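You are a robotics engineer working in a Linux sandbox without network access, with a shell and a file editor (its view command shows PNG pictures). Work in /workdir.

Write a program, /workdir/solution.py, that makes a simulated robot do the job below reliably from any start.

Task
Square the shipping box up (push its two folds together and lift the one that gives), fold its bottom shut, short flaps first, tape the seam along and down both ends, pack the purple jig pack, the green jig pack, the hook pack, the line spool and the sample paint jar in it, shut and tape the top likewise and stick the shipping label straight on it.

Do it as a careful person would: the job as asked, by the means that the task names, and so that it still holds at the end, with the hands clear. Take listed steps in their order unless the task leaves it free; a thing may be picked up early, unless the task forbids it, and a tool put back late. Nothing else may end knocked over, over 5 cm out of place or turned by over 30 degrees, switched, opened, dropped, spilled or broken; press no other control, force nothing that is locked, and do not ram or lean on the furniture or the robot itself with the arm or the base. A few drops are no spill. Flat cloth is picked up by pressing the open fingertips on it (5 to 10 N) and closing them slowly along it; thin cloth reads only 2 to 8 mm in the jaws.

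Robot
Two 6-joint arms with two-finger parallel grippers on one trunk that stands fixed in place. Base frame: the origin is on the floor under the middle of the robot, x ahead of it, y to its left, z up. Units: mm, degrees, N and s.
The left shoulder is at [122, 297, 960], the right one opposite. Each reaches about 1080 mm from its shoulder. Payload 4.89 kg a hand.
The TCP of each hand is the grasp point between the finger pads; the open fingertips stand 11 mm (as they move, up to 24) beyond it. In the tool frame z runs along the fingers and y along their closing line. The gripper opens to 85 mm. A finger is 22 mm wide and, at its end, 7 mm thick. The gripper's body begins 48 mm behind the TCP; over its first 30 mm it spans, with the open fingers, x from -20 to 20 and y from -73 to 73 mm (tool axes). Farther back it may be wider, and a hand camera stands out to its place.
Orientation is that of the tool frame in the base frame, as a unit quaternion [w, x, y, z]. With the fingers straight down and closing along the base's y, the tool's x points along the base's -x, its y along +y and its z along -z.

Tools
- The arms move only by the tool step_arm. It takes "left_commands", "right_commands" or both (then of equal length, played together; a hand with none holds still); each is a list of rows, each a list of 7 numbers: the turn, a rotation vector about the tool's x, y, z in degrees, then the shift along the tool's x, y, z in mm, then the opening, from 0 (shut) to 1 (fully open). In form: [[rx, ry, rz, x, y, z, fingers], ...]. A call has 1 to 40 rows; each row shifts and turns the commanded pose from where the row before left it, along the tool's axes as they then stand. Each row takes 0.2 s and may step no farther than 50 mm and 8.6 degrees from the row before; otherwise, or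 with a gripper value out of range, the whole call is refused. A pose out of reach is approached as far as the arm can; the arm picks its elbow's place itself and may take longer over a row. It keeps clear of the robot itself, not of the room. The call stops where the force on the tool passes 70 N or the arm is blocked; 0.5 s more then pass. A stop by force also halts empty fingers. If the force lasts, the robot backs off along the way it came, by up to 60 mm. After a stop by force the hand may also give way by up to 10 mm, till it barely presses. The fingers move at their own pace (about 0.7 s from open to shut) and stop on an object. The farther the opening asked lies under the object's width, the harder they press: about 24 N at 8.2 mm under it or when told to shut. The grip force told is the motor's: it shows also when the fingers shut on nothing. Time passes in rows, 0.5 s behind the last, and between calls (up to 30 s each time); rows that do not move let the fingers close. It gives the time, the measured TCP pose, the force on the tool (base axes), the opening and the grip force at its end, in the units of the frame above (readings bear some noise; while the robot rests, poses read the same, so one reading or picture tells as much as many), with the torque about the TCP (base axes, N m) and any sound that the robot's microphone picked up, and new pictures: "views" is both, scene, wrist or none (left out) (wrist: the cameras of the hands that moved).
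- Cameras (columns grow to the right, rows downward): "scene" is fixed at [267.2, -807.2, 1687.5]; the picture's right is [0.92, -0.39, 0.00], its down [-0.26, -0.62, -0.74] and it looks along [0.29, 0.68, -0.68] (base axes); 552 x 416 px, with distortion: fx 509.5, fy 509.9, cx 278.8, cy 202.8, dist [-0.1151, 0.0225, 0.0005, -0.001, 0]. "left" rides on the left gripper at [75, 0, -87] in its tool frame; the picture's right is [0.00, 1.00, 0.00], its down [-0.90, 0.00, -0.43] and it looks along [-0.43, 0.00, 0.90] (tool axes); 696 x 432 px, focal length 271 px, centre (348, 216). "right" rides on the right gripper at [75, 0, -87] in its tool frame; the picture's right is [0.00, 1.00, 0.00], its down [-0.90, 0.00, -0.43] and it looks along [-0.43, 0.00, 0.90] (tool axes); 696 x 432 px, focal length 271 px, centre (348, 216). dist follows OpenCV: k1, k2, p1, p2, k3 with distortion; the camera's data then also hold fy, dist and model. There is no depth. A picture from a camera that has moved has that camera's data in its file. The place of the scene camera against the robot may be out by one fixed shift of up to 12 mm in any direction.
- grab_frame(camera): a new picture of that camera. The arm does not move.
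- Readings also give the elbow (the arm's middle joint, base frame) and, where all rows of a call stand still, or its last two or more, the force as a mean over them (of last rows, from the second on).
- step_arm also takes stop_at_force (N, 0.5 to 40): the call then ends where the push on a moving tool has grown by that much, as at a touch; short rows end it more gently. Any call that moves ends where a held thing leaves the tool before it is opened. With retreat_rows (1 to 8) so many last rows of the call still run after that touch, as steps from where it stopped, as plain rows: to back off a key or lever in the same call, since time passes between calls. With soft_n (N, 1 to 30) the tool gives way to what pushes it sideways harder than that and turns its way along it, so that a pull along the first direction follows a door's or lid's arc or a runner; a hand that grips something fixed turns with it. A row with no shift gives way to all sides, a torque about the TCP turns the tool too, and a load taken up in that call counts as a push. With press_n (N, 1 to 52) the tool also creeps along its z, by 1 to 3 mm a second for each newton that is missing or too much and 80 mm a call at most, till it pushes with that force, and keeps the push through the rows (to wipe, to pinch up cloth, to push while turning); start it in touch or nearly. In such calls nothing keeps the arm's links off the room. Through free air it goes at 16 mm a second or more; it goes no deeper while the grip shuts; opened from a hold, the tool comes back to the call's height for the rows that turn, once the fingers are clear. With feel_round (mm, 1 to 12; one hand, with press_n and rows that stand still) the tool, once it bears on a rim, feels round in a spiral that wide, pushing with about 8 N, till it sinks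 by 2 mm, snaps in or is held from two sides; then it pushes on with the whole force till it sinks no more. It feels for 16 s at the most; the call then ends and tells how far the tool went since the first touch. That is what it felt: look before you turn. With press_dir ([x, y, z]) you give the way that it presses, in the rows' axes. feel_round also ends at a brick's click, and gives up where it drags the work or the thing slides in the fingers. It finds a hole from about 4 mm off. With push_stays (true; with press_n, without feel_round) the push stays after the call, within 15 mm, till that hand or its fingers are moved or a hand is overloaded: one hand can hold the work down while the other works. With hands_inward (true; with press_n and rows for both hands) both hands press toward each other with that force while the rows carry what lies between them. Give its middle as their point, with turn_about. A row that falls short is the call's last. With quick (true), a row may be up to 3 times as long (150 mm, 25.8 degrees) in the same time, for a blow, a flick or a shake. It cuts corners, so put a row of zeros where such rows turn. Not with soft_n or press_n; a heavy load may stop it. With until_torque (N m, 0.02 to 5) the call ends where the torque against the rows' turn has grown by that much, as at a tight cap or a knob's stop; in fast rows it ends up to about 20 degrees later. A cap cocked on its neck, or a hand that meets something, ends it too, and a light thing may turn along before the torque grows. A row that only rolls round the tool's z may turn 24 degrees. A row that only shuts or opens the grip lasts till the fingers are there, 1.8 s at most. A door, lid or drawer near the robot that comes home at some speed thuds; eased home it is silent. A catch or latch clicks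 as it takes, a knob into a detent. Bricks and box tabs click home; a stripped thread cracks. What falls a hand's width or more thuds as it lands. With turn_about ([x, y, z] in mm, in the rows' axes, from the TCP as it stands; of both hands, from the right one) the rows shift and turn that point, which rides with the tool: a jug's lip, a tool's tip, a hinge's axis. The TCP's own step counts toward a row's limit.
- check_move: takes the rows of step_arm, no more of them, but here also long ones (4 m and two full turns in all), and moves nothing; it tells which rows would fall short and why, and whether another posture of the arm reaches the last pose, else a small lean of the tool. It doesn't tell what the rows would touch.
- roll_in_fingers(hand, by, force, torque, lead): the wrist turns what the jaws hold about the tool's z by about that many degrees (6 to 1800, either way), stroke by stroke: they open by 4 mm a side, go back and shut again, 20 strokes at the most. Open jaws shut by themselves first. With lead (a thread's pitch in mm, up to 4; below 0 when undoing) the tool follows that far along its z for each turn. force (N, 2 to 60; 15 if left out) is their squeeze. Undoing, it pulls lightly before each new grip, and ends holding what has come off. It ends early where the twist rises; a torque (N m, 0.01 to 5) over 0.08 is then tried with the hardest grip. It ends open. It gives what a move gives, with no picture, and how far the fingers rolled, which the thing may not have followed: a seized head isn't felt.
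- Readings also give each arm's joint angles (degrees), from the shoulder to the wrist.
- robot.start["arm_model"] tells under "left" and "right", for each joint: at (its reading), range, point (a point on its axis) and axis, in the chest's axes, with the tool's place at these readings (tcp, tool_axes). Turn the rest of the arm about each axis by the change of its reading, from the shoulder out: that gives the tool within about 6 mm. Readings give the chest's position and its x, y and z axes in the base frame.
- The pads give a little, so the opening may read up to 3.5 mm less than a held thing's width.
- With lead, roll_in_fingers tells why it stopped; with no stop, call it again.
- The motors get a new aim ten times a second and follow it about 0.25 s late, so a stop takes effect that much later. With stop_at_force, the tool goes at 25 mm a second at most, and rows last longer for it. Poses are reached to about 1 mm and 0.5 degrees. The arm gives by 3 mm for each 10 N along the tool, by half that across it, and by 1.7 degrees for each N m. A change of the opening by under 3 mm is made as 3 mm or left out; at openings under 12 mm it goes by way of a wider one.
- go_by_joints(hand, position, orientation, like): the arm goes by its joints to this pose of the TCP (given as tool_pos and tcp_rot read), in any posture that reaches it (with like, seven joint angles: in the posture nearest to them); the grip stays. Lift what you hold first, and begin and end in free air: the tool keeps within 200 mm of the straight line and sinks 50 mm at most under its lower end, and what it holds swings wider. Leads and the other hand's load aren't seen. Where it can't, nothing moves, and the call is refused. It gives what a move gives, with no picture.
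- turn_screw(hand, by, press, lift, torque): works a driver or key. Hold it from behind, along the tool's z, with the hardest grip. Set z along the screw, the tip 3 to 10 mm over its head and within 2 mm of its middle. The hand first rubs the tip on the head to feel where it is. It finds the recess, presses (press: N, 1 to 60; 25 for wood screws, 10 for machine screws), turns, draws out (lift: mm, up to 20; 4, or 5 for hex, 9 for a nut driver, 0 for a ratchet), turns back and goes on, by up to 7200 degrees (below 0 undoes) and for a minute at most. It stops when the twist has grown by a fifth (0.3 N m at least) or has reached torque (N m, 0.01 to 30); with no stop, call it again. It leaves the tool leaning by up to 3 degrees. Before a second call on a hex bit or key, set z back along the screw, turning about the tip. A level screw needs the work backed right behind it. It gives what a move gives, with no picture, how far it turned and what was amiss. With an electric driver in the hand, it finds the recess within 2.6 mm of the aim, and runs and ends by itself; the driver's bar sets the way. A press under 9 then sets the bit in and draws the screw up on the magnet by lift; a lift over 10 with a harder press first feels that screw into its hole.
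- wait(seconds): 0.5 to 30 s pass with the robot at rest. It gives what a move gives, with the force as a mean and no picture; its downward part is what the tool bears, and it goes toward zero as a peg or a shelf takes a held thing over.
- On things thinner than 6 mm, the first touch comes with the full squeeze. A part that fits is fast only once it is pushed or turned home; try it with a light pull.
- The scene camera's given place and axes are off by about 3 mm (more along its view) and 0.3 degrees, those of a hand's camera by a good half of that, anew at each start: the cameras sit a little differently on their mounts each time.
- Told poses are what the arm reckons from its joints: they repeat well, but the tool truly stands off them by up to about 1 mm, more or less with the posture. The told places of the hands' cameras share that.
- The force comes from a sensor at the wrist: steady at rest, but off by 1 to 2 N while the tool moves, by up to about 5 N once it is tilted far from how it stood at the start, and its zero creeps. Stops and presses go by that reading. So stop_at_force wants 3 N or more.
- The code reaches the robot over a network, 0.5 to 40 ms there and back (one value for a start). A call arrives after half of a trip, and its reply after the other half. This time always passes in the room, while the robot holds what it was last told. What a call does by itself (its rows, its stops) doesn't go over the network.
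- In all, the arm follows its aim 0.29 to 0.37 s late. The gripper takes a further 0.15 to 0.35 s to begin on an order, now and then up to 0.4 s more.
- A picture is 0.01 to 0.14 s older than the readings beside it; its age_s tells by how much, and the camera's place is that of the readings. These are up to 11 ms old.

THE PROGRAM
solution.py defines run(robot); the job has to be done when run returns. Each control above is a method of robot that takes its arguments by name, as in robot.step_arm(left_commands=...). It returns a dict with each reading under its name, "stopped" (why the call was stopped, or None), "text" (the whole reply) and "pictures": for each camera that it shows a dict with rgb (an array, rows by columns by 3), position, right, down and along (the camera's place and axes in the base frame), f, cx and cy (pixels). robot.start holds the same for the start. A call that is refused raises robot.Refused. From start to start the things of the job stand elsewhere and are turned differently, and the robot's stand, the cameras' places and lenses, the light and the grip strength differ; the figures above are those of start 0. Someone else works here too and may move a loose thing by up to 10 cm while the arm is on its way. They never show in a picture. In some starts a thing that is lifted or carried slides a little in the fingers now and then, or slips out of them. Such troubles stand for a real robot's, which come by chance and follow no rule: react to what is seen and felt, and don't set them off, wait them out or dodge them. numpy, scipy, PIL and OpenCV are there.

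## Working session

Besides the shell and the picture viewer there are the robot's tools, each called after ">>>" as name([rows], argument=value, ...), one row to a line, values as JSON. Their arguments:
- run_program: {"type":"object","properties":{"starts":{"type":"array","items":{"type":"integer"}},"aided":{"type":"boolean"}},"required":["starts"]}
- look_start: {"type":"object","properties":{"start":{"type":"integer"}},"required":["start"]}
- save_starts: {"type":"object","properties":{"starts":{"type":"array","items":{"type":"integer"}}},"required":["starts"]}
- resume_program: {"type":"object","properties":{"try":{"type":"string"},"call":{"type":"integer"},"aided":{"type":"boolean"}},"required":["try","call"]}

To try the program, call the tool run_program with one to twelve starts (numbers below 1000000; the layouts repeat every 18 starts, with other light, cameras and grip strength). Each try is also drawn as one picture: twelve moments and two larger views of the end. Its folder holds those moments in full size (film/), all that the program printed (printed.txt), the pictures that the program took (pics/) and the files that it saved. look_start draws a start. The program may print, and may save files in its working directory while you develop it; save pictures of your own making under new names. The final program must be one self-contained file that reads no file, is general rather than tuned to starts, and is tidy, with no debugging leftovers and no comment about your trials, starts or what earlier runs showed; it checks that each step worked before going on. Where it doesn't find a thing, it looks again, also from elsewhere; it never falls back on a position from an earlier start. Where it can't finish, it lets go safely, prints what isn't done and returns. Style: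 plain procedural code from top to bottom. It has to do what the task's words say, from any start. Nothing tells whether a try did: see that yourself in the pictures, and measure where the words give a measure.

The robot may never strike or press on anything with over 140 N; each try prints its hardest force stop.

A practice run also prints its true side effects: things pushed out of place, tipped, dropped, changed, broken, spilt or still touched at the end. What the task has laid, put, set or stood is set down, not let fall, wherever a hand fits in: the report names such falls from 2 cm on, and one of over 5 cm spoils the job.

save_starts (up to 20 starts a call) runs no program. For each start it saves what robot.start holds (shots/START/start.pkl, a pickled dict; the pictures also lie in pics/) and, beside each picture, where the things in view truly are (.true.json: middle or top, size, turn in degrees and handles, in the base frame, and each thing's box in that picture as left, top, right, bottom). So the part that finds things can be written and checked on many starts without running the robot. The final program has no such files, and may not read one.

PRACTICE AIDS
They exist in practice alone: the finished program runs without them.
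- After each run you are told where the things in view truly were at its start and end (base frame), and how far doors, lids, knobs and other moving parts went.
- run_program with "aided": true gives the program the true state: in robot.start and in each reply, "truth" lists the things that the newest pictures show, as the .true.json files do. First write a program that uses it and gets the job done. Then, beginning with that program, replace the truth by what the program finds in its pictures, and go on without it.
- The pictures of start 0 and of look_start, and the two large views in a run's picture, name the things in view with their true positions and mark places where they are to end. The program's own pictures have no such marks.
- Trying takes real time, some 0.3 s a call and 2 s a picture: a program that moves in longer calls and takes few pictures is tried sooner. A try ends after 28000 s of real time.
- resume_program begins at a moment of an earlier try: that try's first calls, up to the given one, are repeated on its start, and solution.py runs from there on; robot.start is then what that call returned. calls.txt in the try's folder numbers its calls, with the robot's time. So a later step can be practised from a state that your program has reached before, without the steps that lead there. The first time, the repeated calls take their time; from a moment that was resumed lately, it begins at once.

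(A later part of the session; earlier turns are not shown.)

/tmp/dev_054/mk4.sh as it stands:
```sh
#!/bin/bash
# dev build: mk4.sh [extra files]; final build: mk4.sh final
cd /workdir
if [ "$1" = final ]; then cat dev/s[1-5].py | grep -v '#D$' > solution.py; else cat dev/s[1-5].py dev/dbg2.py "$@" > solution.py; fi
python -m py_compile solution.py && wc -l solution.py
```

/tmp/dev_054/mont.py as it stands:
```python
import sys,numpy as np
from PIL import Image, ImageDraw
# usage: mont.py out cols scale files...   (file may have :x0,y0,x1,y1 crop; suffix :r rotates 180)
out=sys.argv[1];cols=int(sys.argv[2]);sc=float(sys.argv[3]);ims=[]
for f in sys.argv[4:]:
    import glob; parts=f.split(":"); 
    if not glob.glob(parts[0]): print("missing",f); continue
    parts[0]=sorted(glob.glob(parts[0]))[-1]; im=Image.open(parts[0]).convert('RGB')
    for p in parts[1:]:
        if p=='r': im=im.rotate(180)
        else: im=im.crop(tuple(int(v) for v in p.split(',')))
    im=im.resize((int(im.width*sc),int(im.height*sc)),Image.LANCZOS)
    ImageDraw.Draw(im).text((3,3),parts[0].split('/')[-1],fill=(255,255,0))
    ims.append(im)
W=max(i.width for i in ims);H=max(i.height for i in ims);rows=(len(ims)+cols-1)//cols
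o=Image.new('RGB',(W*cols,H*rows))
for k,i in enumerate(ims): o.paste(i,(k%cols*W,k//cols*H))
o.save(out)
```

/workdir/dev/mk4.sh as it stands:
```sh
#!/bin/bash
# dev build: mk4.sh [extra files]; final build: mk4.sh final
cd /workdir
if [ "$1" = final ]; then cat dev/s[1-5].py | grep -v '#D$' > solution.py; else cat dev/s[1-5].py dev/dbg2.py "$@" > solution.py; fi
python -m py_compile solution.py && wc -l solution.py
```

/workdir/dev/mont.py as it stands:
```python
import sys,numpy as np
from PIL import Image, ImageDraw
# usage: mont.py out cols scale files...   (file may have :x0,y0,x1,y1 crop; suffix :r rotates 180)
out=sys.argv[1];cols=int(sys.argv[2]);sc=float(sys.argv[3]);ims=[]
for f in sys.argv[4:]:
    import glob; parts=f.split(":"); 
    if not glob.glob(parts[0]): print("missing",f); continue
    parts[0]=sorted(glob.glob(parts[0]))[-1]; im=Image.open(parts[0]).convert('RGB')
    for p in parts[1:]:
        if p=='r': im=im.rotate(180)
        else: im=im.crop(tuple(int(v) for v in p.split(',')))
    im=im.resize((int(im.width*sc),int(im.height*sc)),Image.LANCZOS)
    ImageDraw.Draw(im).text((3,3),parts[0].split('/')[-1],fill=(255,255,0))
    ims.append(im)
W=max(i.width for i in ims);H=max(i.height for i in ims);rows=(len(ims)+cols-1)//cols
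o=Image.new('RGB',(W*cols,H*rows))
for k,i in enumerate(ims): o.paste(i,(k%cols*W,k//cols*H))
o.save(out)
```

>>> resume_program(try="074_start705", call=273)

```text
start 705: the program ran to its end; ended at 1107 s after 188 calls; force stops 0; side effects: none; picture: runs/077_start705/film.png
truly, at the start (base frame, mm): jig pack middle [753.0, 537.0, 754.0], turned 134.0 degrees; shipping box inside top [784.0, 290.0, 833.0], turned -90.0 degrees; jig pack middle [723.0, 674.0, 754.0], turned 66.0 degrees; hook pack middle [727.0, -44.0, 752.0], turned 156.0 degrees; line spool middle [822.0, -275.0, 752.0], turned 91.0 degrees; sample paint jar middle [852.0, 694.0, 767.0], turned 85.0 degrees; shipping label middle [890.0, 503.0, 815.0], turned -71.0 degrees; shipping box right bottom flap middle [737.0, 80.0, 745.0], turned to -0.0 degrees (shut 90.0, open 0.0); shipping box back bottom flap middle [733.0, 110.0, 752.0], turned to 0.0 degrees (shut 90.0, open 0.0); shipping box back wall middle [824.0, 110.0, 752.0], turned to 178.0 degrees (shut 90.0, open 0.0); shipping box front bottom flap middle [733.0, 290.0, 742.0], turned to 0.0 degrees (shut 90.0, open 0.0); shipping box left bottom flap middle [737.0, 320.0, 749.0], turned to 0.0 degrees (shut 90.0, open 0.0)
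truly, at the end (base frame, mm): shipping box middle [729.0, 31.0, 787.0], turned 167.0 degrees; line spool middle [758.0, 104.0, 785.0], turned -16.0 degrees; shipping label middle [890.0, 503.0, 815.0], turned -71.0 degrees; shipping box front top flap middle [737.0, 67.0, 861.0], turned to 52.7 degrees (shut 90.0, open 0.0); shipping box back top flap middle [756.0, 176.0, 861.0], turned to 53.0 degrees (shut 90.0, open 0.0); label feeder middle [907.0, 509.0, 777.0], turned -71.0 degrees; shipping box back wall middle [764.0, 212.0, 787.0], turned to 92.1 degrees (shut 90.0, open 0.0); shipping box right top flap middle [672.0, 140.0, 830.0], turned to 88.9 degrees (shut 90.0, open 0.0)
truly, parts that move: shipping box right bottom flap turns from 90 (shut) to 0 (open) degrees: -0 at the start, -0 to -0 on the way, -0 at the end; shipping box back bottom flap turns from 90 (shut) to 0 (open) degrees: 0 at the start, 0 to 90 on the way, 90 at the end; shipping box back wall turns from 90 (shut) to 0 (open) degrees: 178 at the start, 92.1 to 178 on the way, 92.1 at the end; shipping box front bottom flap turns from 90 (shut) to 0 (open) degrees: 0 at the start, 0 to 90 on the way, 90 at the end; shipping box left bottom flap turns from 90 (shut) to 0 (open) degrees: 0 at the start, 0 to 0 on the way, 0 at the end; shipping box right top flap turns from 90 (shut) to 0 (open) degrees: 89.7 at the start, 88.9 to 89.7 on the way, 88.9 at the end; shipping box back top flap turns from 90 (shut) to 0 (open) degrees: 88.4 at the start, 53 to 88.4 on the way, 53 at the end; shipping box front top flap turns from 90 (shut) to 0 (open) degrees: 87.9 at the start, 52.7 to 88.9 on the way, 52.7 at the end
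1107s The box is packed, taped and labelled.
```

```bash
cd /workdir; cat runs/077_start705/log.txt | cut -c1-200
```

```text
== 6 t=623.5 
[d tape gun 0.60 [964. -90.] -62]
[d tape gun 0.60 [965. -90.] -62]
draw 39 lean 15
[d tape gun 0.67 [ 896. -225.] -5]
[d tape gun 0.51 [ 895. -223.] -4]
seat 1.00
seat 1.00
[d tape gun 0.49 [ 976. -130.] -1]
--- place (930, -200, 120)
[d tape gun 0.64 [ 976. -133.] -1]
draw 21 lean 15
[d tape gun 0.65 [ 892. -207.] 1]
draw 21 lean 28
--- back
[d tape gun 0.65 [ 893. -205.] 0]
[d tape gun 0.65 [ 894. -205.] 0]
[d tape gun 0.47 [ 893. -203.] 1]
seat 1.00
seat 1.00
[d tape gun 0.49 [ 976. -129.] -1]
--- place (900, -200, -130)
[d tape gun 0.64 [ 975. -132.] -2]
draw 32 lean 15
[d tape gun 0.63 [ 881. -167.] -70]
draw 41 lean 0
--- back
[d tape gun 0.68 [ 921. -167.] -130]
[d tape gun 0.67 [ 921. -166.] -130]
draw 37 lean 0
[d tape gun 0.63 [ 903. -211.] -25]
[d tape gun 0.51 [ 903. -209.] -25]
seat 1.00
seat 1.00
[d tape gun 0.49 [ 976. -128.] -1]
--- place (1030, -220, -80)
[d tape gun 0.64 [ 975. -131.] -1]
draw 39 lean 15
[d tape gun 0.63 [1015. -186.] -70]
draw 41 lean 15
--- back
[d tape gun 0.63 [1018. -181.] -78]
[d tape gun 0.64 [1018. -181.] -78]
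draw 39 lean 15
[d tape gun 0.68 [ 899. -219.] -6]
[d tape gun 0.52 [ 899. -217.] -6]
seat 1.00
seat 1.00
[d tape gun 0.49 [ 977. -128.] -1]
--- place (1000, -160, 90)
[d tape gun 0.65 [ 976. -130.] -1]
draw 21 lean 0
[d tape gun 0.66 [ 961. -167.] -1]
draw 21 lean 15
--- back
[d tape gun 0.66 [ 962. -164.] 1]
[d tape gun 0.67 [ 962. -165.] 1]
[d tape gun 0.48 [ 962. -162.] 2]
seat 1.00
seat 1.00
[d tape gun 0.48 [ 976. -127.] -1]
The box is packed, taped and labelled.
```

```bash
cd /workdir; cp dev/s[1-5].py dev/bak/; python dev/sim2.py 2>&1 | tail -30 | cut -c1-170; dev/mk4.sh
```

```text
2:brace_box:nudge('left', 45 * Z)
      ah 18x min 38@0 max 38
2:roll_tape:go('right', roller(-end - 45, 4 - tail, 55), step=
      obr 18x min -4@0 max -4
3:quarter_turn:both([hands(0, 12)])
      obl 18x min 7@0 max 7
5:fold_short_flaps:move(left=[on_far_flap(top, min(a, 25 + a / 2)) fo
      obr 18x min 7@0 max 7
5:fold_short_flaps:go('left', [on_far_flap(top, a) for a in steps(71,
      obr 18x min 7@0 max 7
6:brace_box:nudge('left', 45 * Z)
      ah 18x min 38@0 max 38
6:roll_tape:go('right', roller(-end - 45, 4 - tail, 55), step=
      obr 18x min -4@0 max -4
7:stick_label:travel(right=[shifted(hold(60), vec(0, -120, 60)),
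      obr 18x min 5@0 max 5
0:fingertips_at_folds:move(left=left_tip(fold, 7), right=right_tip(fold,
      obl {3: 4, 4: 6}
0:open_tube:move(left=left_tip(fold, -13), right=right_tip(fol
      obl {3: 6, 4: 7}
0:open_tube:move(left=left_tip(fold, 0), right=right_tip(fold,
      obl {3: 8}
0:fingertips_at_folds:both(12, 16, step=6)  # going outward just over th
      goodsl {9: -7}
0:fingertips_at_folds:if both(10, 3, step=5, stop_at_force=8):
      goodsl {9: -7}
0:fingertips_at_folds:both(10, 1)
      goodsl {9: -5}
0:fingertips_at_folds:both(1, 1, step=4)  # this slides the box aside, w
      goodsl {9: -2}
1381 solution.py
```

>>> run_program(starts=[712,713,714,715,716,717,718,719,720,721,722,723])

```text
start 712: the program ran to its end; ended at 802 s after 356 calls; force stops 0; side effects: none; picture: runs/078_start712/film.png
truly, at the start (base frame, mm): shipping box middle [824.0, 240.0, 742.0], turned -90.0 degrees; jig pack middle [703.0, 550.0, 754.0], turned 163.0 degrees; shipping box inside top [784.0, 240.0, 833.0], turned -90.0 degrees; jig pack middle [729.0, 415.0, 754.0], turned -174.0 degrees; hook pack middle [792.0, -103.0, 752.0], turned 177.0 degrees; line spool middle [708.0, -309.0, 752.0], turned 118.0 degrees; sample paint jar middle [802.0, 652.0, 767.0], turned -165.0 degrees; shipping label middle [843.0, 487.0, 815.0], turned -84.0 degrees; label feeder middle [861.0, 489.0, 777.0], turned -84.0 degrees; shipping box left bottom flap middle [737.0, 270.0, 749.0], turned to 0.0 degrees (shut 90.0, open 0.0); shipping box back bottom flap middle [733.0, 60.0, 752.0], turned to 0.0 degrees (shut 90.0, open 0.0); shipping box right bottom flap middle [737.0, 30.0, 745.0], turned to -0.0 degrees (shut 90.0, open 0.0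); shipping box front bottom flap middle [733.0, 240.0, 742.0], turned to 0.0 degrees (shut 90.0, open 0.0); shipping box left wall middle [824.0, 270.0, 749.0], turned to 2.0 degrees (shut 90.0, open 0.0); shipping box right wall middle [824.0, 30.0, 745.0], turned to 2.0 degrees (shut 90.0, open 0.0); shipping box back wall middle [824.0, 60.0, 752.0], turned to 178.0 degrees (shut 90.0, open 0.0)
truly, at the end (base frame, mm): shipping box middle [731.0, 31.0, 787.0], turned 168.0 degrees; shipping label middle [734.0, 80.0, 835.0], turned -102.0 degrees; label feeder middle [861.0, 489.0, 777.0], turned -84.0 degrees; shipping box front top flap middle [741.0, 76.0, 833.0], turned to 90.1 degrees (shut 90.0, open 0.0); shipping box back wall middle [763.0, 212.0, 787.0], turned to 92.1 degrees (shut 90.0, open 0.0); shipping box back top flap middle [753.0, 168.0, 833.0], turned to 90.1 degrees (shut 90.0, open 0.0); shipping box right top flap middle [673.0, 139.0, 829.0], turned to 89.9 degrees (shut 90.0, open 0.0)
truly, parts that move: shipping box left bottom flap turns from 90 (shut) to 0 (open) degrees: 0 at the start, -0.1 to 134.5 on the way, 89.7 at the end; shipping box back bottom flap turns from 90 (shut) to 0 (open) degrees: 0 at the start, -0.5 to 90.3 on the way, 90 at the end; shipping box right bottom flap turns from 90 (shut) to 0 (open) degrees: -0 at the start, -0.3 to 133.9 on the way, 89.7 at the end; shipping box front bottom flap turns from 90 (shut) to 0 (open) degrees: 0 at the start, -4.1 to 90.3 on the way, 90 at the end; shipping box left wall turns from 90 (shut) to 0 (open) degrees: 2 at the start, 2 to 133.1 on the way, 87.9 at the end; shipping box right wall turns from 90 (shut) to 0 (open) degrees: 2 at the start, 2 to 133.1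 on the way, 87.9 at the end; shipping box back wall turns from 90 (shut) to 0 (open) degrees: 178 at the start, 46.9 to 178 on the way, 92.1 at the end; shipping box left top flap turns from 90 (shut) to 0 (open) degrees: 0 at the start, 0 to 90.4 on the way, 89.9 at the end
802s The box is packed, taped and labelled.

start 713: the program ran to its end; ended at 875 s after 400 calls; force stops 0; side effects: none; picture: runs/078_start713/film.png
truly, at the start (base frame, mm): jig pack middle [789.0, 484.0, 754.0], turned 53.0 degrees; shipping box inside top [784.0, 240.0, 833.0], turned -90.0 degrees; jig pack middle [766.0, 649.0, 754.0], turned 62.0 degrees; hook pack middle [742.0, -149.0, 752.0], turned 101.0 degrees; line spool middle [739.0, -242.0, 752.0], turned 79.0 degrees; sample paint jar middle [690.0, 465.0, 767.0], turned 63.0 degrees; shipping label middle [905.0, 451.0, 815.0], turned -102.0 degrees; shipping box back bottom flap middle [733.0, 60.0, 752.0], turned to 0.0 degrees (shut 90.0, open 0.0); shipping box right bottom flap middle [737.0, 30.0, 745.0], turned to -0.0 degrees (shut 90.0, open 0.0); shipping box back wall middle [824.0, 60.0, 752.0], turned to 178.0 degrees (shut 90.0, open 0.0); shipping box front bottom flap middle [733.0, 240.0, 742.0], turned to 0.0 degrees (shut 90.0, open 0.0); shipping box left bottom flap middle [737.0, 270.0, 749.0], turned to 0.0 degrees (shut 90.0, open 0.0)
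truly, at the end (base frame, mm): shipping box middle [736.0, 32.0, 787.0], turned 170.0 degrees; shipping label middle [737.0, 80.0, 835.0], turned -101.0 degrees; shipping box front top flap middle [744.0, 76.0, 833.0], turned to 90.1 degrees (shut 90.0, open 0.0); shipping box back wall middle [763.0, 213.0, 787.0], turned to 92.1 degrees (shut 90.0, open 0.0); shipping box back top flap middle [755.0, 168.0, 833.0], turned to 90.1 degrees (shut 90.0, open 0.0); shipping box right top flap middle [675.0, 138.0, 829.0], turned to 89.9 degrees (shut 90.0, open 0.0); label feeder middle [923.0, 448.0, 777.0], turned -102.0 degrees
truly, parts that move: shipping box back bottom flap turns from 90 (shut) to 0 (open) degrees: 0 at the start, -0.1 to 90.3 on the way, 90 at the end; shipping box right bottom flap turns from 90 (shut) to 0 (open) degrees: -0 at the start, -0.4 to 134.2 on the way, 89.7 at the end; shipping box back wall turns from 90 (shut) to 0 (open) degrees: 178 at the start, 46.6 to 178 on the way, 92.1 at the end; shipping box front bottom flap turns from 90 (shut) to 0 (open) degrees: 0 at the start, -4.3 to 90.3 on the way, 90 at the end; shipping box left bottom flap turns from 90 (shut) to 0 (open) degrees: 0 at the start, -1 to 134.8 on the way, 89.7 at the end; shipping box left wall turns from 90 (shut) to 0 (open) degrees: 2 at the start, 2 to 133.4 on the way, 87.9 at the end; shipping box left top flap turns from 90 (shut) to 0 (open) degrees: 0 at the start, 0 to 90.5 on the way, 89.9 at the end; shipping box front top flap turns from 90 (shut) to 0 (open) degrees: 0 at the start, -0.1 to 90.3 on the way, 90.1 at the end
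184s Trying again, as the tape gun slipped out of the right hand.
458s Trying again, as the green jig pack slipped out of the left hand.
875s The box is packed, taped and labelled.

start 714: the program ran to its end; ended at 807 s after 354 calls; force stops 0; side effects: none; picture: runs/078_start714/film.png
truly, at the start (base frame, mm): shipping box middle [824.0, 290.0, 742.0], turned -90.0 degrees; jig pack middle [781.0, 545.0, 754.0], turned 3.0 degrees; shipping box inside top [784.0, 290.0, 833.0], turned -90.0 degrees; jig pack middle [714.0, 460.0, 754.0], turned 1.0 degrees; hook pack middle [716.0, -120.0, 752.0], turned -93.0 degrees; line spool middle [756.0, -245.0, 752.0], turned 71.0 degrees; sample paint jar middle [787.0, 657.0, 767.0], turned -110.0 degrees; shipping label middle [942.0, 517.0, 815.0], turned -76.0 degrees; shipping box right bottom flap middle [737.0, 80.0, 745.0], turned to -0.0 degrees (shut 90.0, open 0.0); shipping box back bottom flap middle [733.0, 110.0, 752.0], turned to 0.0 degrees (shut 90.0, open 0.0); shipping box back wall middle [824.0, 110.0, 752.0], turned to 178.0 degrees (shut 90.0, open 0.0); shipping box back top flap middle [915.0, 110.0, 752.0], turned to 0.0 degrees (shut 90.0, open 0.0); shipping box front bottom flap middle [733.0, 290.0, 742.0], turned to 0.0 degrees (shut 90.0, open 0.0)
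truly, at the end (base frame, mm): shipping box middle [729.0, 33.0, 787.0], turned 168.0 degrees; shipping label middle [731.0, 82.0, 835.0], turned -102.0 degrees; shipping box front top flap middle [739.0, 78.0, 833.0], turned to 90.1 degrees (shut 90.0, open 0.0); shipping box back top flap middle [753.0, 169.0, 833.0], turned to 90.1 degrees (shut 90.0, open 0.0); shipping box back wall middle [762.0, 214.0, 787.0], turned to 92.0 degrees (shut 90.0, open 0.0); shipping box right top flap middle [672.0, 141.0, 829.0], turned to 89.9 degrees (shut 90.0, open 0.0)
truly, parts that move: shipping box right bottom flap turns from 90 (shut) to 0 (open) degrees: -0 at the start, -0 to 92.4 on the way, 89.7 at the end; shipping box back bottom flap turns from 90 (shut) to 0 (open) degrees: 0 at the start, -0.1 to 90.3 on the way, 90 at the end; shipping box back wall turns from 90 (shut) to 0 (open) degrees: 178 at the start, 47.3 to 178 on the way, 92 at the end; shipping box back top flap turns from 90 (shut) to 0 (open) degrees: 0 at the start, -0.6 to 90.3 on the way, 90.1 at the end; shipping box front bottom flap turns from 90 (shut) to 0 (open) degrees: 0 at the start, -4.7 to 90.3 on the way, 90 at the end; shipping box left bottom flap turns from 90 (shut) to 0 (open) degrees: 0 at the start, -0.2 to 135 on the way, 89.7 at the end; shipping box left wall turns from 90 (shut) to 0 (open) degrees: 2 at the start, 2 to 132.7 on the way, 88 at the end; shipping box left top flap turns from 90 (shut) to 0 (open) degrees: 0 at the start, 0 to 90.8 on the way, 89.9 at the end
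807s The box is packed, taped and labelled.

start 715: the program ran to its end; ended at 800 s after 347 calls; force stops 0; side effects: none; picture: runs/078_start715/film.png
truly, at the start (base frame, mm): shipping box middle [824.0, 290.0, 742.0], turned -90.0 degrees; jig pack middle [816.0, 696.0, 754.0], turned -100.0 degrees; shipping box inside top [784.0, 290.0, 833.0], turned -90.0 degrees; jig pack middle [722.0, 465.0, 754.0], turned -5.0 degrees; hook pack middle [795.0, -138.0, 752.0], turned -8.0 degrees; line spool middle [832.0, -261.0, 752.0], turned -46.0 degrees; sample paint jar middle [705.0, 679.0, 767.0], turned -98.0 degrees; shipping label middle [875.0, 513.0, 815.0], turned -97.0 degrees; shipping box right bottom flap middle [737.0, 80.0, 745.0], turned to -0.0 degrees (shut 90.0, open 0.0); shipping box back bottom flap middle [733.0, 110.0, 752.0], turned to 0.0 degrees (shut 90.0, open 0.0); shipping box back wall middle [824.0, 110.0, 752.0], turned to 178.0 degrees (shut 90.0, open 0.0)
truly, at the end (base frame, mm): shipping box middle [731.0, 30.0, 787.0], turned 168.0 degrees; shipping label middle [732.0, 82.0, 835.0], turned -102.0 degrees; shipping box front top flap middle [740.0, 74.0, 833.0], turned to 90.2 degrees (shut 90.0, open 0.0); label feeder middle [893.0, 511.0, 777.0], turned -97.0 degrees; shipping box back wall middle [762.0, 211.0, 787.0], turned to 92.1 degrees (shut 90.0, open 0.0); shipping box right top flap middle [672.0, 137.0, 829.0], turned to 89.9 degrees (shut 90.0, open 0.0); shipping box back top flap middle [753.0, 166.0, 833.0], turned to 90.2 degrees (shut 90.0, open 0.0)
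truly, parts that move: shipping box right bottom flap turns from 90 (shut) to 0 (open) degrees: -0 at the start, -0 to 91.8 on the way, 89.7 at the end; shipping box back bottom flap turns from 90 (shut) to 0 (open) degrees: 0 at the start, -0.1 to 90.3 on the way, 90 at the end; shipping box back wall turns from 90 (shut) to 0 (open) degrees: 178 at the start, 46.6 to 178 on the way, 92.1 at the end; shipping box left bottom flap turns from 90 (shut) to 0 (open) degrees: 0 at the start, -0.2 to 135 on the way, 89.7 at the end; shipping box left wall turns from 90 (shut) to 0 (open) degrees: 2 at the start, 2 to 133.4 on the way, 87.9 at the end; shipping box front bottom flap turns from 90 (shut) to 0 (open) degrees: 0 at the start, -3.4 to 90.3 on the way, 90 at the end; shipping box left top flap turns from 90 (shut) to 0 (open) degrees: 0 at the start, 0 to 90 on the way, 89.9 at the end; shipping box front top flap turns from 90 (shut) to 0 (open) degrees: 0 at the start, -0.3 to 90.3 on the way, 90.2 at the end
800s The box is packed, taped and labelled.

start 716: the program ran to its end; ended at 858 s after 386 calls; force stops 0; side effects: none; picture: runs/078_start716/film.png
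truly, at the start (base frame, mm): shipping box middle [834.0, 238.0, 742.0], turned -94.0 degrees; jig pack middle [836.0, 537.0, 754.0], turned 85.0 degrees; shipping box inside top [794.0, 240.0, 833.0], turned -94.0 degrees; jig pack middle [800.0, 428.0, 754.0], turned 18.0 degrees; hook pack middle [734.0, -153.0, 752.0], turned -145.0 degrees; line spool middle [686.0, -281.0, 752.0], turned -53.0 degrees; sample paint jar middle [698.0, 686.0, 767.0], turned 52.0 degrees; shipping label middle [954.0, 487.0, 815.0], turned -79.0 degrees; shipping box right bottom flap middle [733.0, 34.0, 745.0], turned to -0.0 degrees (shut 90.0, open 0.0); shipping box back bottom flap middle [731.0, 64.0, 752.0], turned to 0.0 degrees (shut 90.0, open 0.0); shipping box left bottom flap middle [749.0, 273.0, 749.0], turned to 0.0 degrees (shut 90.0, open 0.0); shipping box front bottom flap middle [743.0, 244.0, 742.0], turned to 0.0 degrees (shut 90.0, open 0.0); shipping box right wall middle [820.0, 28.0, 745.0], turned to 2.0 degrees (shut 90.0, open 0.0); shipping box back wall middle [822.0, 58.0, 752.0], turned to 178.0 degrees (shut 90.0, open 0.0)
truly, at the end (base frame, mm): shipping box middle [735.0, 31.0, 787.0], turned 168.0 degrees; shipping label middle [738.0, 81.0, 835.0], turned -102.0 degrees; shipping box front top flap middle [745.0, 76.0, 833.0], turned to 90.1 degrees (shut 90.0, open 0.0); shipping box back wall middle [767.0, 212.0, 787.0], turned to 92.0 degrees (shut 90.0, open 0.0); shipping box back top flap middle [758.0, 167.0, 833.0], turned to 90.1 degrees (shut 90.0, open 0.0); shipping box right top flap middle [677.0, 139.0, 829.0], turned to 89.9 degrees (shut 90.0, open 0.0)
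truly, parts that move: shipping box right bottom flap turns from 90 (shut) to 0 (open) degrees: -0 at the start, -0.2 to 133.7 on the way, 89.7 at the end; shipping box back bottom flap turns from 90 (shut) to 0 (open) degrees: 0 at the start, -0.3 to 90.3 on the way, 90 at the end; shipping box left bottom flap turns from 90 (shut) to 0 (open) degrees: 0 at the start, -0.2 to 134.7 on the way, 89.7 at the end; shipping box front bottom flap turns from 90 (shut) to 0 (open) degrees: 0 at the start, -4.3 to 90.3 on the way, 90 at the end; shipping box right wall turns from 90 (shut) to 0 (open) degrees: 2 at the start, 2 to 133.5 on the way, 88 at the end; shipping box back wall turns from 90 (shut) to 0 (open) degrees: 178 at the start, 46.5 to 178 on the way, 92 at the end; shipping box left wall turns from 90 (shut) to 0 (open) degrees: 2 at the start, 2 to 133.5 on the way, 88 at the end; shipping box left top flap turns from 90 (shut) to 0 (open) degrees: 0 at the start, 0 to 90.4 on the way, 89.9 at the end
858s The box is packed, taped and labelled.

start 717: the program ran to its end; ended at 1017 s after 465 calls; force stops 0; side effects: none; picture: runs/078_start717/film.png
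truly, at the start (base frame, mm): jig pack middle [814.0, 664.0, 754.0], turned 130.0 degrees; shipping box inside top [734.0, 240.0, 833.0], turned -90.0 degrees; jig pack middle [762.0, 518.0, 754.0], turned -29.0 degrees; hook pack middle [683.0, -123.0, 752.0], turned 14.0 degrees; line spool middle [722.0, -227.0, 752.0], turned 152.0 degrees; sample paint jar middle [676.0, 638.0, 767.0], turned -134.0 degrees; shipping label middle [898.0, 457.0, 815.0], turned -100.0 degrees; shipping box back bottom flap middle [683.0, 60.0, 752.0], turned to 0.0 degrees (shut 90.0, open 0.0); shipping box right bottom flap middle [687.0, 30.0, 745.0], turned to -0.0 degrees (shut 90.0, open 0.0); shipping box back wall middle [774.0, 60.0, 752.0], turned to 178.0 degrees (shut 90.0, open 0.0); shipping box right wall middle [774.0, 30.0, 745.0], turned to 2.0 degrees (shut 90.0, open 0.0); shipping box left bottom flap middle [686.0, 270.0, 749.0], turned to 0.0 degrees (shut 90.0, open 0.0); shipping box front bottom flap middle [683.0, 240.0, 742.0], turned to 0.0 degrees (shut 90.0, open 0.0); shipping box left wall middle [774.0, 270.0, 749.0], turned to 2.0 degrees (shut 90.0, open 0.0)
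truly, at the end (base frame, mm): shipping box middle [732.0, 35.0, 787.0], turned 169.0 degrees; shipping label middle [735.0, 84.0, 835.0], turned -101.0 degrees; shipping box front top flap middle [740.0, 79.0, 833.0], turned to 90.1 degrees (shut 90.0, open 0.0); shipping box back wall middle [759.0, 216.0, 787.0], turned to 92.1 degrees (shut 90.0, open 0.0); shipping box back top flap middle [751.0, 171.0, 833.0], turned to 90.1 degrees (shut 90.0, open 0.0); label feeder middle [915.0, 453.0, 777.0], turned -100.0 degrees; shipping box right top flap middle [671.0, 141.0, 829.0], turned to 89.9 degrees (shut 90.0, open 0.0)
truly, parts that move: shipping box back bottom flap turns from 90 (shut) to 0 (open) degrees: 0 at the start, -0.2 to 90.3 on the way, 90 at the end; shipping box right bottom flap turns from 90 (shut) to 0 (open) degrees: -0 at the start, -0.9 to 133.7 on the way, 89.7 at the end; shipping box back wall turns from 90 (shut) to 0 (open) degrees: 178 at the start, 47.3 to 178 on the way, 92.1 at the end; shipping box right wall turns from 90 (shut) to 0 (open) degrees: 2 at the start, 2 to 132.7 on the way, 87.9 at the end; shipping box left bottom flap turns from 90 (shut) to 0 (open) degrees: 0 at the start, -0.1 to 134.6 on the way, 89.7 at the end; shipping box front bottom flap turns from 90 (shut) to 0 (open) degrees: 0 at the start, -1.5 to 90.3 on the way, 90 at the end; shipping box left wall turns from 90 (shut) to 0 (open) degrees: 2 at the start, 2 to 132.7 on the way, 87.9 at the end; shipping box left top flap turns from 90 (shut) to 0 (open) degrees: 0 at the start, 0 to 90.2 on the way, 89.9 at the end
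213s Trying again, as the tape gun slid in the fingers.
270s Trying again, as the tape gun slid in the fingers.
527s Trying again, as the left hand found nothing to press on.
676s Trying again, as the sample paint jar slipped out of the left hand.
714s Trying again, as the sample paint jar slipped out of the left hand.
1017s The box is packed, taped and labelled.

start 718: the program ran to its end; ended at 862 s after 385 calls; force stops 0; side effects: none; picture: runs/078_start718/film.png
truly, at the start (base frame, mm): shipping box middle [824.0, 240.0, 742.0], turned -90.0 degrees; jig pack middle [724.0, 552.0, 754.0], turned -6.0 degrees; shipping box inside top [784.0, 240.0, 833.0], turned -90.0 degrees; jig pack middle [740.0, 448.0, 754.0], turned 151.0 degrees; hook pack middle [772.0, -95.0, 752.0], turned 149.0 degrees; line spool middle [724.0, -204.0, 752.0], turned -137.0 degrees; sample paint jar middle [848.0, 606.0, 767.0], turned -177.0 degrees; shipping label middle [883.0, 483.0, 815.0], turned -71.0 degrees; shipping box back bottom flap middle [733.0, 60.0, 752.0], turned to 0.0 degrees (shut 90.0, open 0.0); label feeder middle [900.0, 488.0, 777.0], turned -71.0 degrees; shipping box left bottom flap middle [737.0, 270.0, 749.0], turned to 0.0 degrees (shut 90.0, open 0.0); shipping box back wall middle [824.0, 60.0, 752.0], turned to 178.0 degrees (shut 90.0, open 0.0); shipping box front bottom flap middle [733.0, 240.0, 742.0], turned to 0.0 degrees (shut 90.0, open 0.0); shipping box left wall middle [824.0, 270.0, 749.0], turned to 2.0 degrees (shut 90.0, open 0.0)
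truly, at the end (base frame, mm): shipping box middle [730.0, 34.0, 787.0], turned 168.0 degrees; shipping label middle [734.0, 83.0, 835.0], turned -102.0 degrees; shipping box front top flap middle [739.0, 79.0, 833.0], turned to 90.1 degrees (shut 90.0, open 0.0); label feeder middle [900.0, 488.0, 777.0], turned -71.0 degrees; shipping box back top flap middle [752.0, 171.0, 833.0], turned to 90.1 degrees (shut 90.0, open 0.0); shipping box back wall middle [761.0, 215.0, 787.0], turned to 92.0 degrees (shut 90.0, open 0.0); shipping box right top flap middle [671.0, 142.0, 829.0], turned to 89.9 degrees (shut 90.0, open 0.0)
truly, parts that move: shipping box back bottom flap turns from 90 (shut) to 0 (open) degrees: 0 at the start, -0.3 to 90.3 on the way, 90 at the end; shipping box left bottom flap turns from 90 (shut) to 0 (open) degrees: 0 at the start, -0.1 to 134 on the way, 89.7 at the end; shipping box back wall turns from 90 (shut) to 0 (open) degrees: 178 at the start, 47 to 178 on the way, 92 at the end; shipping box front bottom flap turns from 90 (shut) to 0 (open) degrees: 0 at the start, -4.8 to 90.3 on the way, 90 at the end; shipping box left wall turns from 90 (shut) to 0 (open) degrees: 2 at the start, 2 to 133 on the way, 88 at the end; shipping box left top flap turns from 90 (shut) to 0 (open) degrees: 0 at the start, 0 to 90 on the way, 89.9 at the end; shipping box front top flap turns from 90 (shut) to 0 (open) degrees: 0 at the start, 0 to 90.3 on the way, 90.1 at the end; shipping box back top flap turns from 90 (shut) to 0 (open) degrees: 0 at the start, -0.2 to 90.3 on the way, 90.1 at the end
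556s Trying again, as the left hand found nothing to press on.
862s The box is packed, taped and labelled.

start 719: the program ran to its end; ended at 817 s after 371 calls; force stops 0; side effects: none; picture: runs/078_start719/film.png
truly, at the start (base frame, mm): shipping box middle [824.0, 240.0, 742.0], turned -90.0 degrees; jig pack middle [731.0, 546.0, 754.0], turned -104.0 degrees; shipping box inside top [784.0, 240.0, 833.0], turned -90.0 degrees; jig pack middle [731.0, 435.0, 754.0], turned -3.0 degrees; hook pack middle [729.0, -115.0, 752.0], turned -127.0 degrees; line spool middle [817.0, -203.0, 752.0], turned 97.0 degrees; sample paint jar middle [809.0, 687.0, 767.0], turned -165.0 degrees; shipping label middle [885.0, 488.0, 815.0], turned -79.0 degrees; shipping box left bottom flap middle [736.0, 270.0, 749.0], turned to 0.0 degrees (shut 90.0, open 0.0); label feeder middle [903.0, 491.0, 777.0], turned -79.0 degrees; shipping box front bottom flap middle [733.0, 240.0, 742.0], turned to 0.0 degrees (shut 90.0, open 0.0); shipping box back bottom flap middle [733.0, 60.0, 752.0], turned to 0.0 degrees (shut 90.0, open 0.0); shipping box left wall middle [824.0, 270.0, 749.0], turned to 2.0 degrees (shut 90.0, open 0.0); shipping box back wall middle [824.0, 60.0, 752.0], turned to 178.0 degrees (shut 90.0, open 0.0)
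truly, at the end (base frame, mm): shipping box middle [730.0, 30.0, 787.0], turned 168.0 degrees; shipping label middle [730.0, 80.0, 835.0], turned -102.0 degrees; shipping box front top flap middle [740.0, 75.0, 833.0], turned to 90.2 degrees (shut 90.0, open 0.0); label feeder middle [903.0, 491.0, 777.0], turned -79.0 degrees; shipping box back wall middle [762.0, 211.0, 787.0], turned to 92.0 degrees (shut 90.0, open 0.0); shipping box back top flap middle [753.0, 166.0, 833.0], turned to 90.1 degrees (shut 90.0, open 0.0); shipping box right top flap middle [672.0, 138.0, 829.0], turned to 89.9 degrees (shut 90.0, open 0.0)
truly, parts that move: shipping box left bottom flap turns from 90 (shut) to 0 (open) degrees: 0 at the start, -0.4 to 134.4 on the way, 89.7 at the end; shipping box front bottom flap turns from 90 (shut) to 0 (open) degrees: 0 at the start, -3.7 to 90.3 on the way, 90 at the end; shipping box back bottom flap turns from 90 (shut) to 0 (open) degrees: 0 at the start, 0 to 90.3 on the way, 90 at the end; shipping box left wall turns from 90 (shut) to 0 (open) degrees: 2 at the start, 2 to 133.7 on the way, 88 at the end; shipping box back wall turns from 90 (shut) to 0 (open) degrees: 178 at the start, 46.3 to 178 on the way, 92 at the end; shipping box left top flap turns from 90 (shut) to 0 (open) degrees: 0 at the start, 0 to 90.5 on the way, 89.9 at the end; shipping box front top flap turns from 90 (shut) to 0 (open) degrees: 0 at the start, -0.3 to 90.3 on the way, 90.2 at the end; shipping box back top flap turns from 90 (shut) to 0 (open) degrees: 0 at the start, -0.2 to 90.3 on the way, 90.1 at the end
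482s Trying again, as the right hand missed the line spool.
817s The box is packed, taped and labelled.

start 720: the program ran to its end; ended at 770 s after 352 calls; force stops 0; side effects: none; picture: runs/078_start720/film.png
truly, at the start (base frame, mm): shipping box middle [774.0, 290.0, 742.0], turned -90.0 degrees; jig pack middle [697.0, 589.0, 754.0], turned 168.0 degrees; shipping box inside top [734.0, 290.0, 833.0], turned -90.0 degrees; jig pack middle [698.0, 499.0, 754.0], turned -4.0 degrees; hook pack middle [681.0, -78.0, 752.0], turned -58.0 degrees; line spool middle [656.0, -291.0, 752.0], turned 163.0 degrees; sample paint jar middle [837.0, 708.0, 767.0], turned 7.0 degrees; shipping label middle [909.0, 542.0, 815.0], turned -121.0 degrees; shipping box back bottom flap middle [683.0, 110.0, 752.0], turned to 0.0 degrees (shut 90.0, open 0.0); shipping box back wall middle [774.0, 110.0, 752.0], turned to 178.0 degrees (shut 90.0, open 0.0); shipping box back top flap middle [865.0, 110.0, 752.0], turned to 0.0 degrees (shut 90.0, open 0.0); shipping box left bottom flap middle [687.0, 320.0, 749.0], turned to 0.0 degrees (shut 90.0, open 0.0)
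truly, at the end (base frame, mm): shipping box middle [729.0, 32.0, 787.0], turned 167.0 degrees; shipping label middle [735.0, 83.0, 835.0], turned -102.0 degrees; shipping box front top flap middle [739.0, 77.0, 833.0], turned to 90.1 degrees (shut 90.0, open 0.0); shipping box back top flap middle [753.0, 168.0, 833.0], turned to 90.1 degrees (shut 90.0, open 0.0); shipping box back wall middle [763.0, 213.0, 787.0], turned to 92.0 degrees (shut 90.0, open 0.0); shipping box right top flap middle [672.0, 141.0, 829.0], turned to 89.9 degrees (shut 90.0, open 0.0); label feeder middle [924.0, 533.0, 777.0], turned -121.0 degrees
truly, parts that move: shipping box back bottom flap turns from 90 (shut) to 0 (open) degrees: 0 at the start, -0.1 to 90.3 on the way, 90 at the end; shipping box back wall turns from 90 (shut) to 0 (open) degrees: 178 at the start, 46.7 to 178 on the way, 92 at the end; shipping box back top flap turns from 90 (shut) to 0 (open) degrees: 0 at the start, -0.7 to 90.3 on the way, 90.1 at the end; shipping box left bottom flap turns from 90 (shut) to 0 (open) degrees: 0 at the start, -1.1 to 135.5 on the way, 89.7 at the end; shipping box left wall turns from 90 (shut) to 0 (open) degrees: 2 at the start, 2 to 133.3 on the way, 88 at the end; shipping box front bottom flap turns from 90 (shut) to 0 (open) degrees: 0 at the start, -2.7 to 90.3 on the way, 90 at the end; shipping box left top flap turns from 90 (shut) to 0 (open) degrees: 0 at the start, 0 to 90.2 on the way, 89.9 at the end; shipping box front top flap turns from 90 (shut) to 0 (open) degrees: 0 at the start, 0 to 90.3 on the way, 90.1 at the end
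770s The box is packed, taped and labelled.

start 721: the program ran to its end; ended at 723 s after 330 calls; force stops 0; side effects: none; picture: runs/078_start721/film.png
truly, at the start (base frame, mm): jig pack middle [730.0, 520.0, 754.0], turned -19.0 degrees; shipping box inside top [784.0, 290.0, 833.0], turned -90.0 degrees; jig pack middle [847.0, 668.0, 754.0], turned -112.0 degrees; hook pack middle [715.0, -82.0, 752.0], turned -61.0 degrees; line spool middle [676.0, -223.0, 752.0], turned 5.0 degrees; sample paint jar middle [751.0, 643.0, 767.0], turned 153.0 degrees; shipping label middle [907.0, 498.0, 815.0], turned -87.0 degrees; shipping box right bottom flap middle [737.0, 80.0, 745.0], turned to -0.0 degrees (shut 90.0, open 0.0); shipping box back bottom flap middle [733.0, 110.0, 752.0], turned to 0.0 degrees (shut 90.0, open 0.0); shipping box back wall middle [824.0, 110.0, 752.0], turned to 178.0 degrees (shut 90.0, open 0.0); shipping box front bottom flap middle [733.0, 290.0, 742.0], turned to 0.0 degrees (shut 90.0, open 0.0)
truly, at the end (base frame, mm): shipping box middle [734.0, 31.0, 787.0], turned 169.0 degrees; line spool middle [774.0, 95.0, 787.0], turned -99.0 degrees; shipping label middle [907.0, 498.0, 815.0], turned -87.0 degrees; shipping box back top flap middle [754.0, 167.0, 833.0], turned to 90.2 degrees (shut 90.0, open 0.0); shipping box back wall middle [763.0, 212.0, 787.0], turned to 92.0 degrees (shut 90.0, open 0.0); shipping box right top flap middle [674.0, 137.0, 829.0], turned to 89.9 degrees (shut 90.0, open 0.0); shipping box left top flap middle [823.0, 106.0, 829.0], turned to 89.9 degrees (shut 90.0, open 0.0); shipping box front top flap middle [743.0, 76.0, 833.0], turned to 90.2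 degrees (shut 90.0, open 0.0); shipping box right wall middle [629.0, 144.0, 787.0], turned to 88.0 degrees (shut 90.0, open 0.0); shipping box back bottom flap middle [754.0, 167.0, 742.0], turned to 90.0 degrees (shut 90.0, open 0.0); shipping box left wall middle [868.0, 99.0, 787.0], turned to 88.0 degrees (shut 90.0, open 0.0); label feeder middle [925.0, 499.0, 777.0], turned -87.0 degrees; shipping leaflet middle [1099.0, 182.0, 873.0], turned -84.0 degrees; red tape gun middle [917.0, -290.0, 786.0], turned -32.0 degrees
truly, parts that move: shipping box right bottom flap turns from 90 (shut) to 0 (open) degrees: -0 at the start, -0.6 to 133.8 on the way, 89.7 at the end; shipping box back bottom flap turns from 90 (shut) to 0 (open) degrees: 0 at the start, -0.2 to 90.3 on the way, 90 at the end; shipping box back wall turns from 90 (shut) to 0 (open) degrees: 178 at the start, 47.2 to 178 on the way, 92 at the end; shipping box front bottom flap turns from 90 (shut) to 0 (open) degrees: 0 at the start, -3 to 90.3 on the way, 90 at the end; shipping box left bottom flap turns from 90 (shut) to 0 (open) degrees: 0 at the start, -0.4 to 135.5 on the way, 89.8 at the end; shipping box left wall turns from 90 (shut) to 0 (open) degrees: 2 at the start, 2 to 132.8 on the way, 88 at the end; shipping box left top flap turns from 90 (shut) to 0 (open) degrees: 0 at the start, 0 to 90.3 on the way, 89.9 at the end; shipping box front top flap turns from 90 (shut) to 0 (open) degrees: 0 at the start, 0 to 90.3 on the way, 90.2 at the end
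673s Trying again, as the tape gun slipped out of the right hand.
691s Trying again, as the tape gun is not to be seen.
705s Trying again, as the tape gun is not to be seen.
719s Stopped, as the tape gun is not to be seen. Not done: taping the top, labelling.

start 722: the program ran to its end; ended at 913 s after 407 calls; force stops 0; side effects: none; picture: runs/078_start722/film.png
truly, at the start (base frame, mm): shipping box middle [774.0, 240.0, 742.0], turned -90.0 degrees; jig pack middle [678.0, 467.0, 754.0], turned 28.0 degrees; shipping box inside top [734.0, 240.0, 833.0], turned -90.0 degrees; jig pack middle [813.0, 642.0, 754.0], turned 81.0 degrees; hook pack middle [719.0, -104.0, 752.0], turned 116.0 degrees; line spool middle [735.0, -250.0, 752.0], turned -3.0 degrees; sample paint jar middle [702.0, 561.0, 767.0], turned -33.0 degrees; shipping label middle [830.0, 459.0, 815.0], turned -102.0 degrees; shipping box back bottom flap middle [683.0, 60.0, 752.0], turned to 0.0 degrees (shut 90.0, open 0.0); shipping box back wall middle [774.0, 60.0, 752.0], turned to 178.0 degrees (shut 90.0, open 0.0); shipping box left bottom flap middle [687.0, 270.0, 749.0], turned to 0.0 degrees (shut 90.0, open 0.0); label feeder middle [848.0, 455.0, 777.0], turned -102.0 degrees; shipping box back top flap middle [865.0, 60.0, 752.0], turned to 0.0 degrees (shut 90.0, open 0.0); shipping box front bottom flap middle [683.0, 240.0, 742.0], turned to 0.0 degrees (shut 90.0, open 0.0)
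truly, at the end (base frame, mm): shipping box middle [731.0, 32.0, 787.0], turned 168.0 degrees; shipping label middle [733.0, 81.0, 835.0], turned -102.0 degrees; label feeder middle [848.0, 455.0, 777.0], turned -102.0 degrees; shipping box front top flap middle [740.0, 76.0, 833.0], turned to 90.1 degrees (shut 90.0, open 0.0); shipping box back wall middle [763.0, 212.0, 787.0], turned to 92.0 degrees (shut 90.0, open 0.0); shipping box back top flap middle [754.0, 168.0, 833.0], turned to 90.1 degrees (shut 90.0, open 0.0); shipping box right top flap middle [673.0, 139.0, 829.0], turned to 89.9 degrees (shut 90.0, open 0.0)
truly, parts that move: shipping box back bottom flap turns from 90 (shut) to 0 (open) degrees: 0 at the start, -0.1 to 90.3 on the way, 90 at the end; shipping box back wall turns from 90 (shut) to 0 (open) degrees: 178 at the start, 46.8 to 178 on the way, 92 at the end; shipping box left bottom flap turns from 90 (shut) to 0 (open) degrees: 0 at the start, -0.1 to 135.1 on the way, 89.7 at the end; shipping box back top flap turns from 90 (shut) to 0 (open) degrees: 0 at the start, -0.8 to 90.3 on the way, 90.1 at the end; shipping box front bottom flap turns from 90 (shut) to 0 (open) degrees: 0 at the start, -3.9 to 90.3 on the way, 90 at the end; shipping box left wall turns from 90 (shut) to 0 (open) degrees: 2 at the start, 2 to 133.2 on the way, 88 at the end; shipping box left top flap turns from 90 (shut) to 0 (open) degrees: 0 at the start, 0 to 90.1 on the way, 89.9 at the end; shipping box front top flap turns from 90 (shut) to 0 (open) degrees: 0 at the start, -0.4 to 90.3 on the way, 90.1 at the end
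211s Trying again, as the tape gun slid in the fingers.
241s Trying again, as the tape gun slid in the fingers.
700s Trying again, as the tape gun slipped out of the right hand.
913s The box is packed, taped and labelled.

start 723: the program ran to its end; ended at 783 s after 350 calls; force stops 0; side effects: none; picture: runs/078_start723/film.png
truly, at the start (base frame, mm): jig pack middle [753.0, 537.0, 754.0], turned 134.0 degrees; shipping box inside top [784.0, 290.0, 833.0], turned -90.0 degrees; jig pack middle [723.0, 674.0, 754.0], turned 66.0 degrees; hook pack middle [727.0, -44.0, 752.0], turned 156.0 degrees; line spool middle [822.0, -275.0, 752.0], turned 91.0 degrees; sample paint jar middle [852.0, 694.0, 767.0], turned 85.0 degrees; shipping label middle [890.0, 503.0, 815.0], turned -71.0 degrees; shipping box right bottom flap middle [737.0, 80.0, 745.0], turned to -0.0 degrees (shut 90.0, open 0.0); shipping box back bottom flap middle [733.0, 110.0, 752.0], turned to 0.0 degrees (shut 90.0, open 0.0); shipping box back wall middle [824.0, 110.0, 752.0], turned to 178.0 degrees (shut 90.0, open 0.0)
truly, at the end (base frame, mm): shipping box middle [731.0, 32.0, 787.0], turned 167.0 degrees; shipping label middle [734.0, 82.0, 835.0], turned -103.0 degrees; shipping box front top flap middle [741.0, 77.0, 833.0], turned to 90.1 degrees (shut 90.0, open 0.0); label feeder middle [907.0, 509.0, 777.0], turned -71.0 degrees; shipping box back wall middle [765.0, 212.0, 787.0], turned to 92.0 degrees (shut 90.0, open 0.0); shipping box back top flap middle [755.0, 168.0, 833.0], turned to 90.1 degrees (shut 90.0, open 0.0); shipping box right top flap middle [674.0, 140.0, 829.0], turned to 89.9 degrees (shut 90.0, open 0.0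)
truly, parts that move: shipping box right bottom flap turns from 90 (shut) to 0 (open) degrees: -0 at the start, -0 to 93.2 on the way, 89.7 at the end; shipping box back bottom flap turns from 90 (shut) to 0 (open) degrees: 0 at the start, -0.3 to 90.3 on the way, 90 at the end; shipping box back wall turns from 90 (shut) to 0 (open) degrees: 178 at the start, 46.5 to 178 on the way, 92 at the end; shipping box left bottom flap turns from 90 (shut) to 0 (open) degrees: 0 at the start, -1.2 to 136 on the way, 89.7 at the end; shipping box left wall turns from 90 (shut) to 0 (open) degrees: 2 at the start, 2 to 133.5 on the way, 88 at the end; shipping box front bottom flap turns from 90 (shut) to 0 (open) degrees: 0 at the start, -2.8 to 90.3 on the way, 90 at the end; shipping box left top flap turns from 90 (shut) to 0 (open) degrees: 0 at the start, 0 to 90.7 on the way, 89.9 at the end; shipping box front top flap turns from 90 (shut) to 0 (open) degrees: 0 at the start, 0 to 90.3 on the way, 90.1 at the end
783s The box is packed, taped and labelled.
```

```bash
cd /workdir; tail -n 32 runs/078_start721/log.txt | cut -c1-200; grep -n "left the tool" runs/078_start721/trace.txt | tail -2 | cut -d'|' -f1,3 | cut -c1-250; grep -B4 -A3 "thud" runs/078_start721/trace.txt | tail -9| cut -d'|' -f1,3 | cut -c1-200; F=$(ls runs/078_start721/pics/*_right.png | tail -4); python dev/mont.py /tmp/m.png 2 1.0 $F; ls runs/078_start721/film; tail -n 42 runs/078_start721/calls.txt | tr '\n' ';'
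```

```text
[d tape gun 0.62 [ 963. -161.] -12]
[d tape gun 0.52 [ 965. -161.] -12]
seat 1.00
16.6@0.0 19.6@1.4 [box inside 0.47 [746. 120.] -11]
use [744. 120.] 
seat 0.97
4.0@0.0 6.3@5.7 9.4@8.1 rips 1 [ 6.  1. -1.] 
7.7@0.0 rips 1 [1. 1. 8.] 
  !628.5 stopped in row 2 (left hand): the held thing left the tool
15.4@0.0 20.8@1.9 brace t=636 l[-4,1,20]o46 r[0,1,7]o23 
9.3@0.0 rips 0 [1. 0. 7.] 
4.9@0.0 6.7@3.1 6.8@4.5 rips 1 [-7.  2.  1.] 
cut heard: snap
taped t=667 l[-2,1,20]o46 r[0,2,-3]o22 
  !673.3 stopped in row 22 (right hand): the held thing left the tool / THUD
Trying again, as the tape gun slipped out of the right hand.
[d tape gun 0.18 [ 927. -275.] -33]
[d tape gun 0.26 [ 932. -286.] -32]
[d tape gun 0.11 [ 829. -220.] 118]
[d tape gun 0.23 [ 925. -274.] -29]
Trying again, as the tape gun is not to be seen.
[d tape gun 0.18 [ 928. -274.] -32]
[d tape gun 0.27 [ 933. -286.] -32]
[d tape gun 0.10 [ 829. -220.] 118]
[d tape gun 0.23 [ 925. -274.] -29]
Trying again, as the tape gun is not to be seen.
[d tape gun 0.18 [ 926. -278.] -30]
[d tape gun 0.26 [ 933. -286.] -32]
[d tape gun 0.10 [ 831. -222.] 118]
[d tape gun 0.23 [ 925. -274.] -29]
Stopped, as the tape gun is not to be seen. Not done: taping the top, labelling.
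stopped t=719 l[-1,2,0]o44 r[0,-1,-1]o85 
239:628.5 brace_box:869 | [807,109,1046] d[0.1,-1.5,4.6] a0.7 F[0,2,0] T0.5 o22.9 g30 stopped in row 2 (left hand): the held thing left the tool; the commanded pose is now the measured one
256:673.3 put_gun_back:810 | [908,-166,894] d[0.0,0.3,-2.1] a0.6 F[1,0,0] T0.2 o0.0 g24 heard: thud / stopped in row 22 (right hand): the held thing left the tool; the commanded pose is now the measured one
662.2 roll_tape:855 | [536,163,965] d[-3.6,0.2,1.7] a1.2 F[-8,3,1] T1.0 o22.3 g30 heard: snap
663.8 roll_tape:857 | [495,171,959] d[-0.8,-0.6,0.1] a0.3 F[0,2,-4] T0.5 o22.3 g30 
667.2 roll_tape:858 | [531,-60,1080] d[-0.3,-0.9,-0.3] a0.4 F[0,2,-3] T0.7 o22.3 g30 
668.3 tape_seam:918 | [531,-60,1079] d[0.4,-0.6,-0.8] a0.4 F[0,2,-3] T0.7 o22.3 g29 
673.3 put_gun_back:810 | [908,-166,894] d[0.0,0.3,-2.1] a0.6 F[1,0,0] T0.2 o0.0 g24 heard: thud / stopped in row 22 (right hand): the held thing left the tool; the commanded pose is now the measured o
675.6 back_off:301 | [908,-166,894] d[0.1,-0.3,0.6] a0.0 F[1,0,0] T0.2 o14.8 g0 
677.1 back_off:304 | [859,-156,944] d[-0.9,-0.5,0.2] a0.0 F[1,1,0] T0.3 o14.8 g0 
683.7 put_gun_back:806 | [739,-190,1060] d[-1.0,-0.1,0.4] a0.1 F[1,0,0] T0.1 o84.7 g0 
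00_0s.png
01_24s.png
02_58s.png
03_95s.png
04_123s.png
05_158s.png
06_231s.png
07_289s.png
08_360s.png
09_447s.png
10_617s.png
11_723s.png
289 655.4 s step_arm;290 656.2 s step_arm;291 657.0 s step_arm;292 659.3 s step_arm;293 662.2 s step_arm;294 663.8 s step_arm;295 667.2 s step_arm;296 668.3 s step_arm;297 673.3 s step_arm;298 675.6 s step_arm;299 677.1 s step_arm;300 683.7 s step_arm;301 683.8 s grab_frame;302 686.1 s step_arm;303 686.1 s grab_frame;304 689.2 s step_arm;305 689.2 s grab_frame;306 691.4 s step_arm;307 691.5 s grab_frame;308 693.0 s step_arm;309 693.8 s step_arm;310 695.5 s step_arm;311 695.5 s grab_frame;312 697.8 s step_arm;313 697.8 s grab_frame;314 701.6 s step_arm;315 701.6 s grab_frame;316 704.7 s step_arm;317 704.8 s grab_frame;318 706.3 s step_arm;319 707.2 s step_arm;320 708.8 s step_arm;321 708.9 s grab_frame;322 712.0 s step_arm;323 712.1 s grab_frame;324 715.8 s step_arm;325 715.8 s grab_frame;326 718.9 s step_arm;327 718.9 s grab_frame;328 720.9 s step_arm;329 722.3 s step_arm;330 723.1 s step_arm;
```

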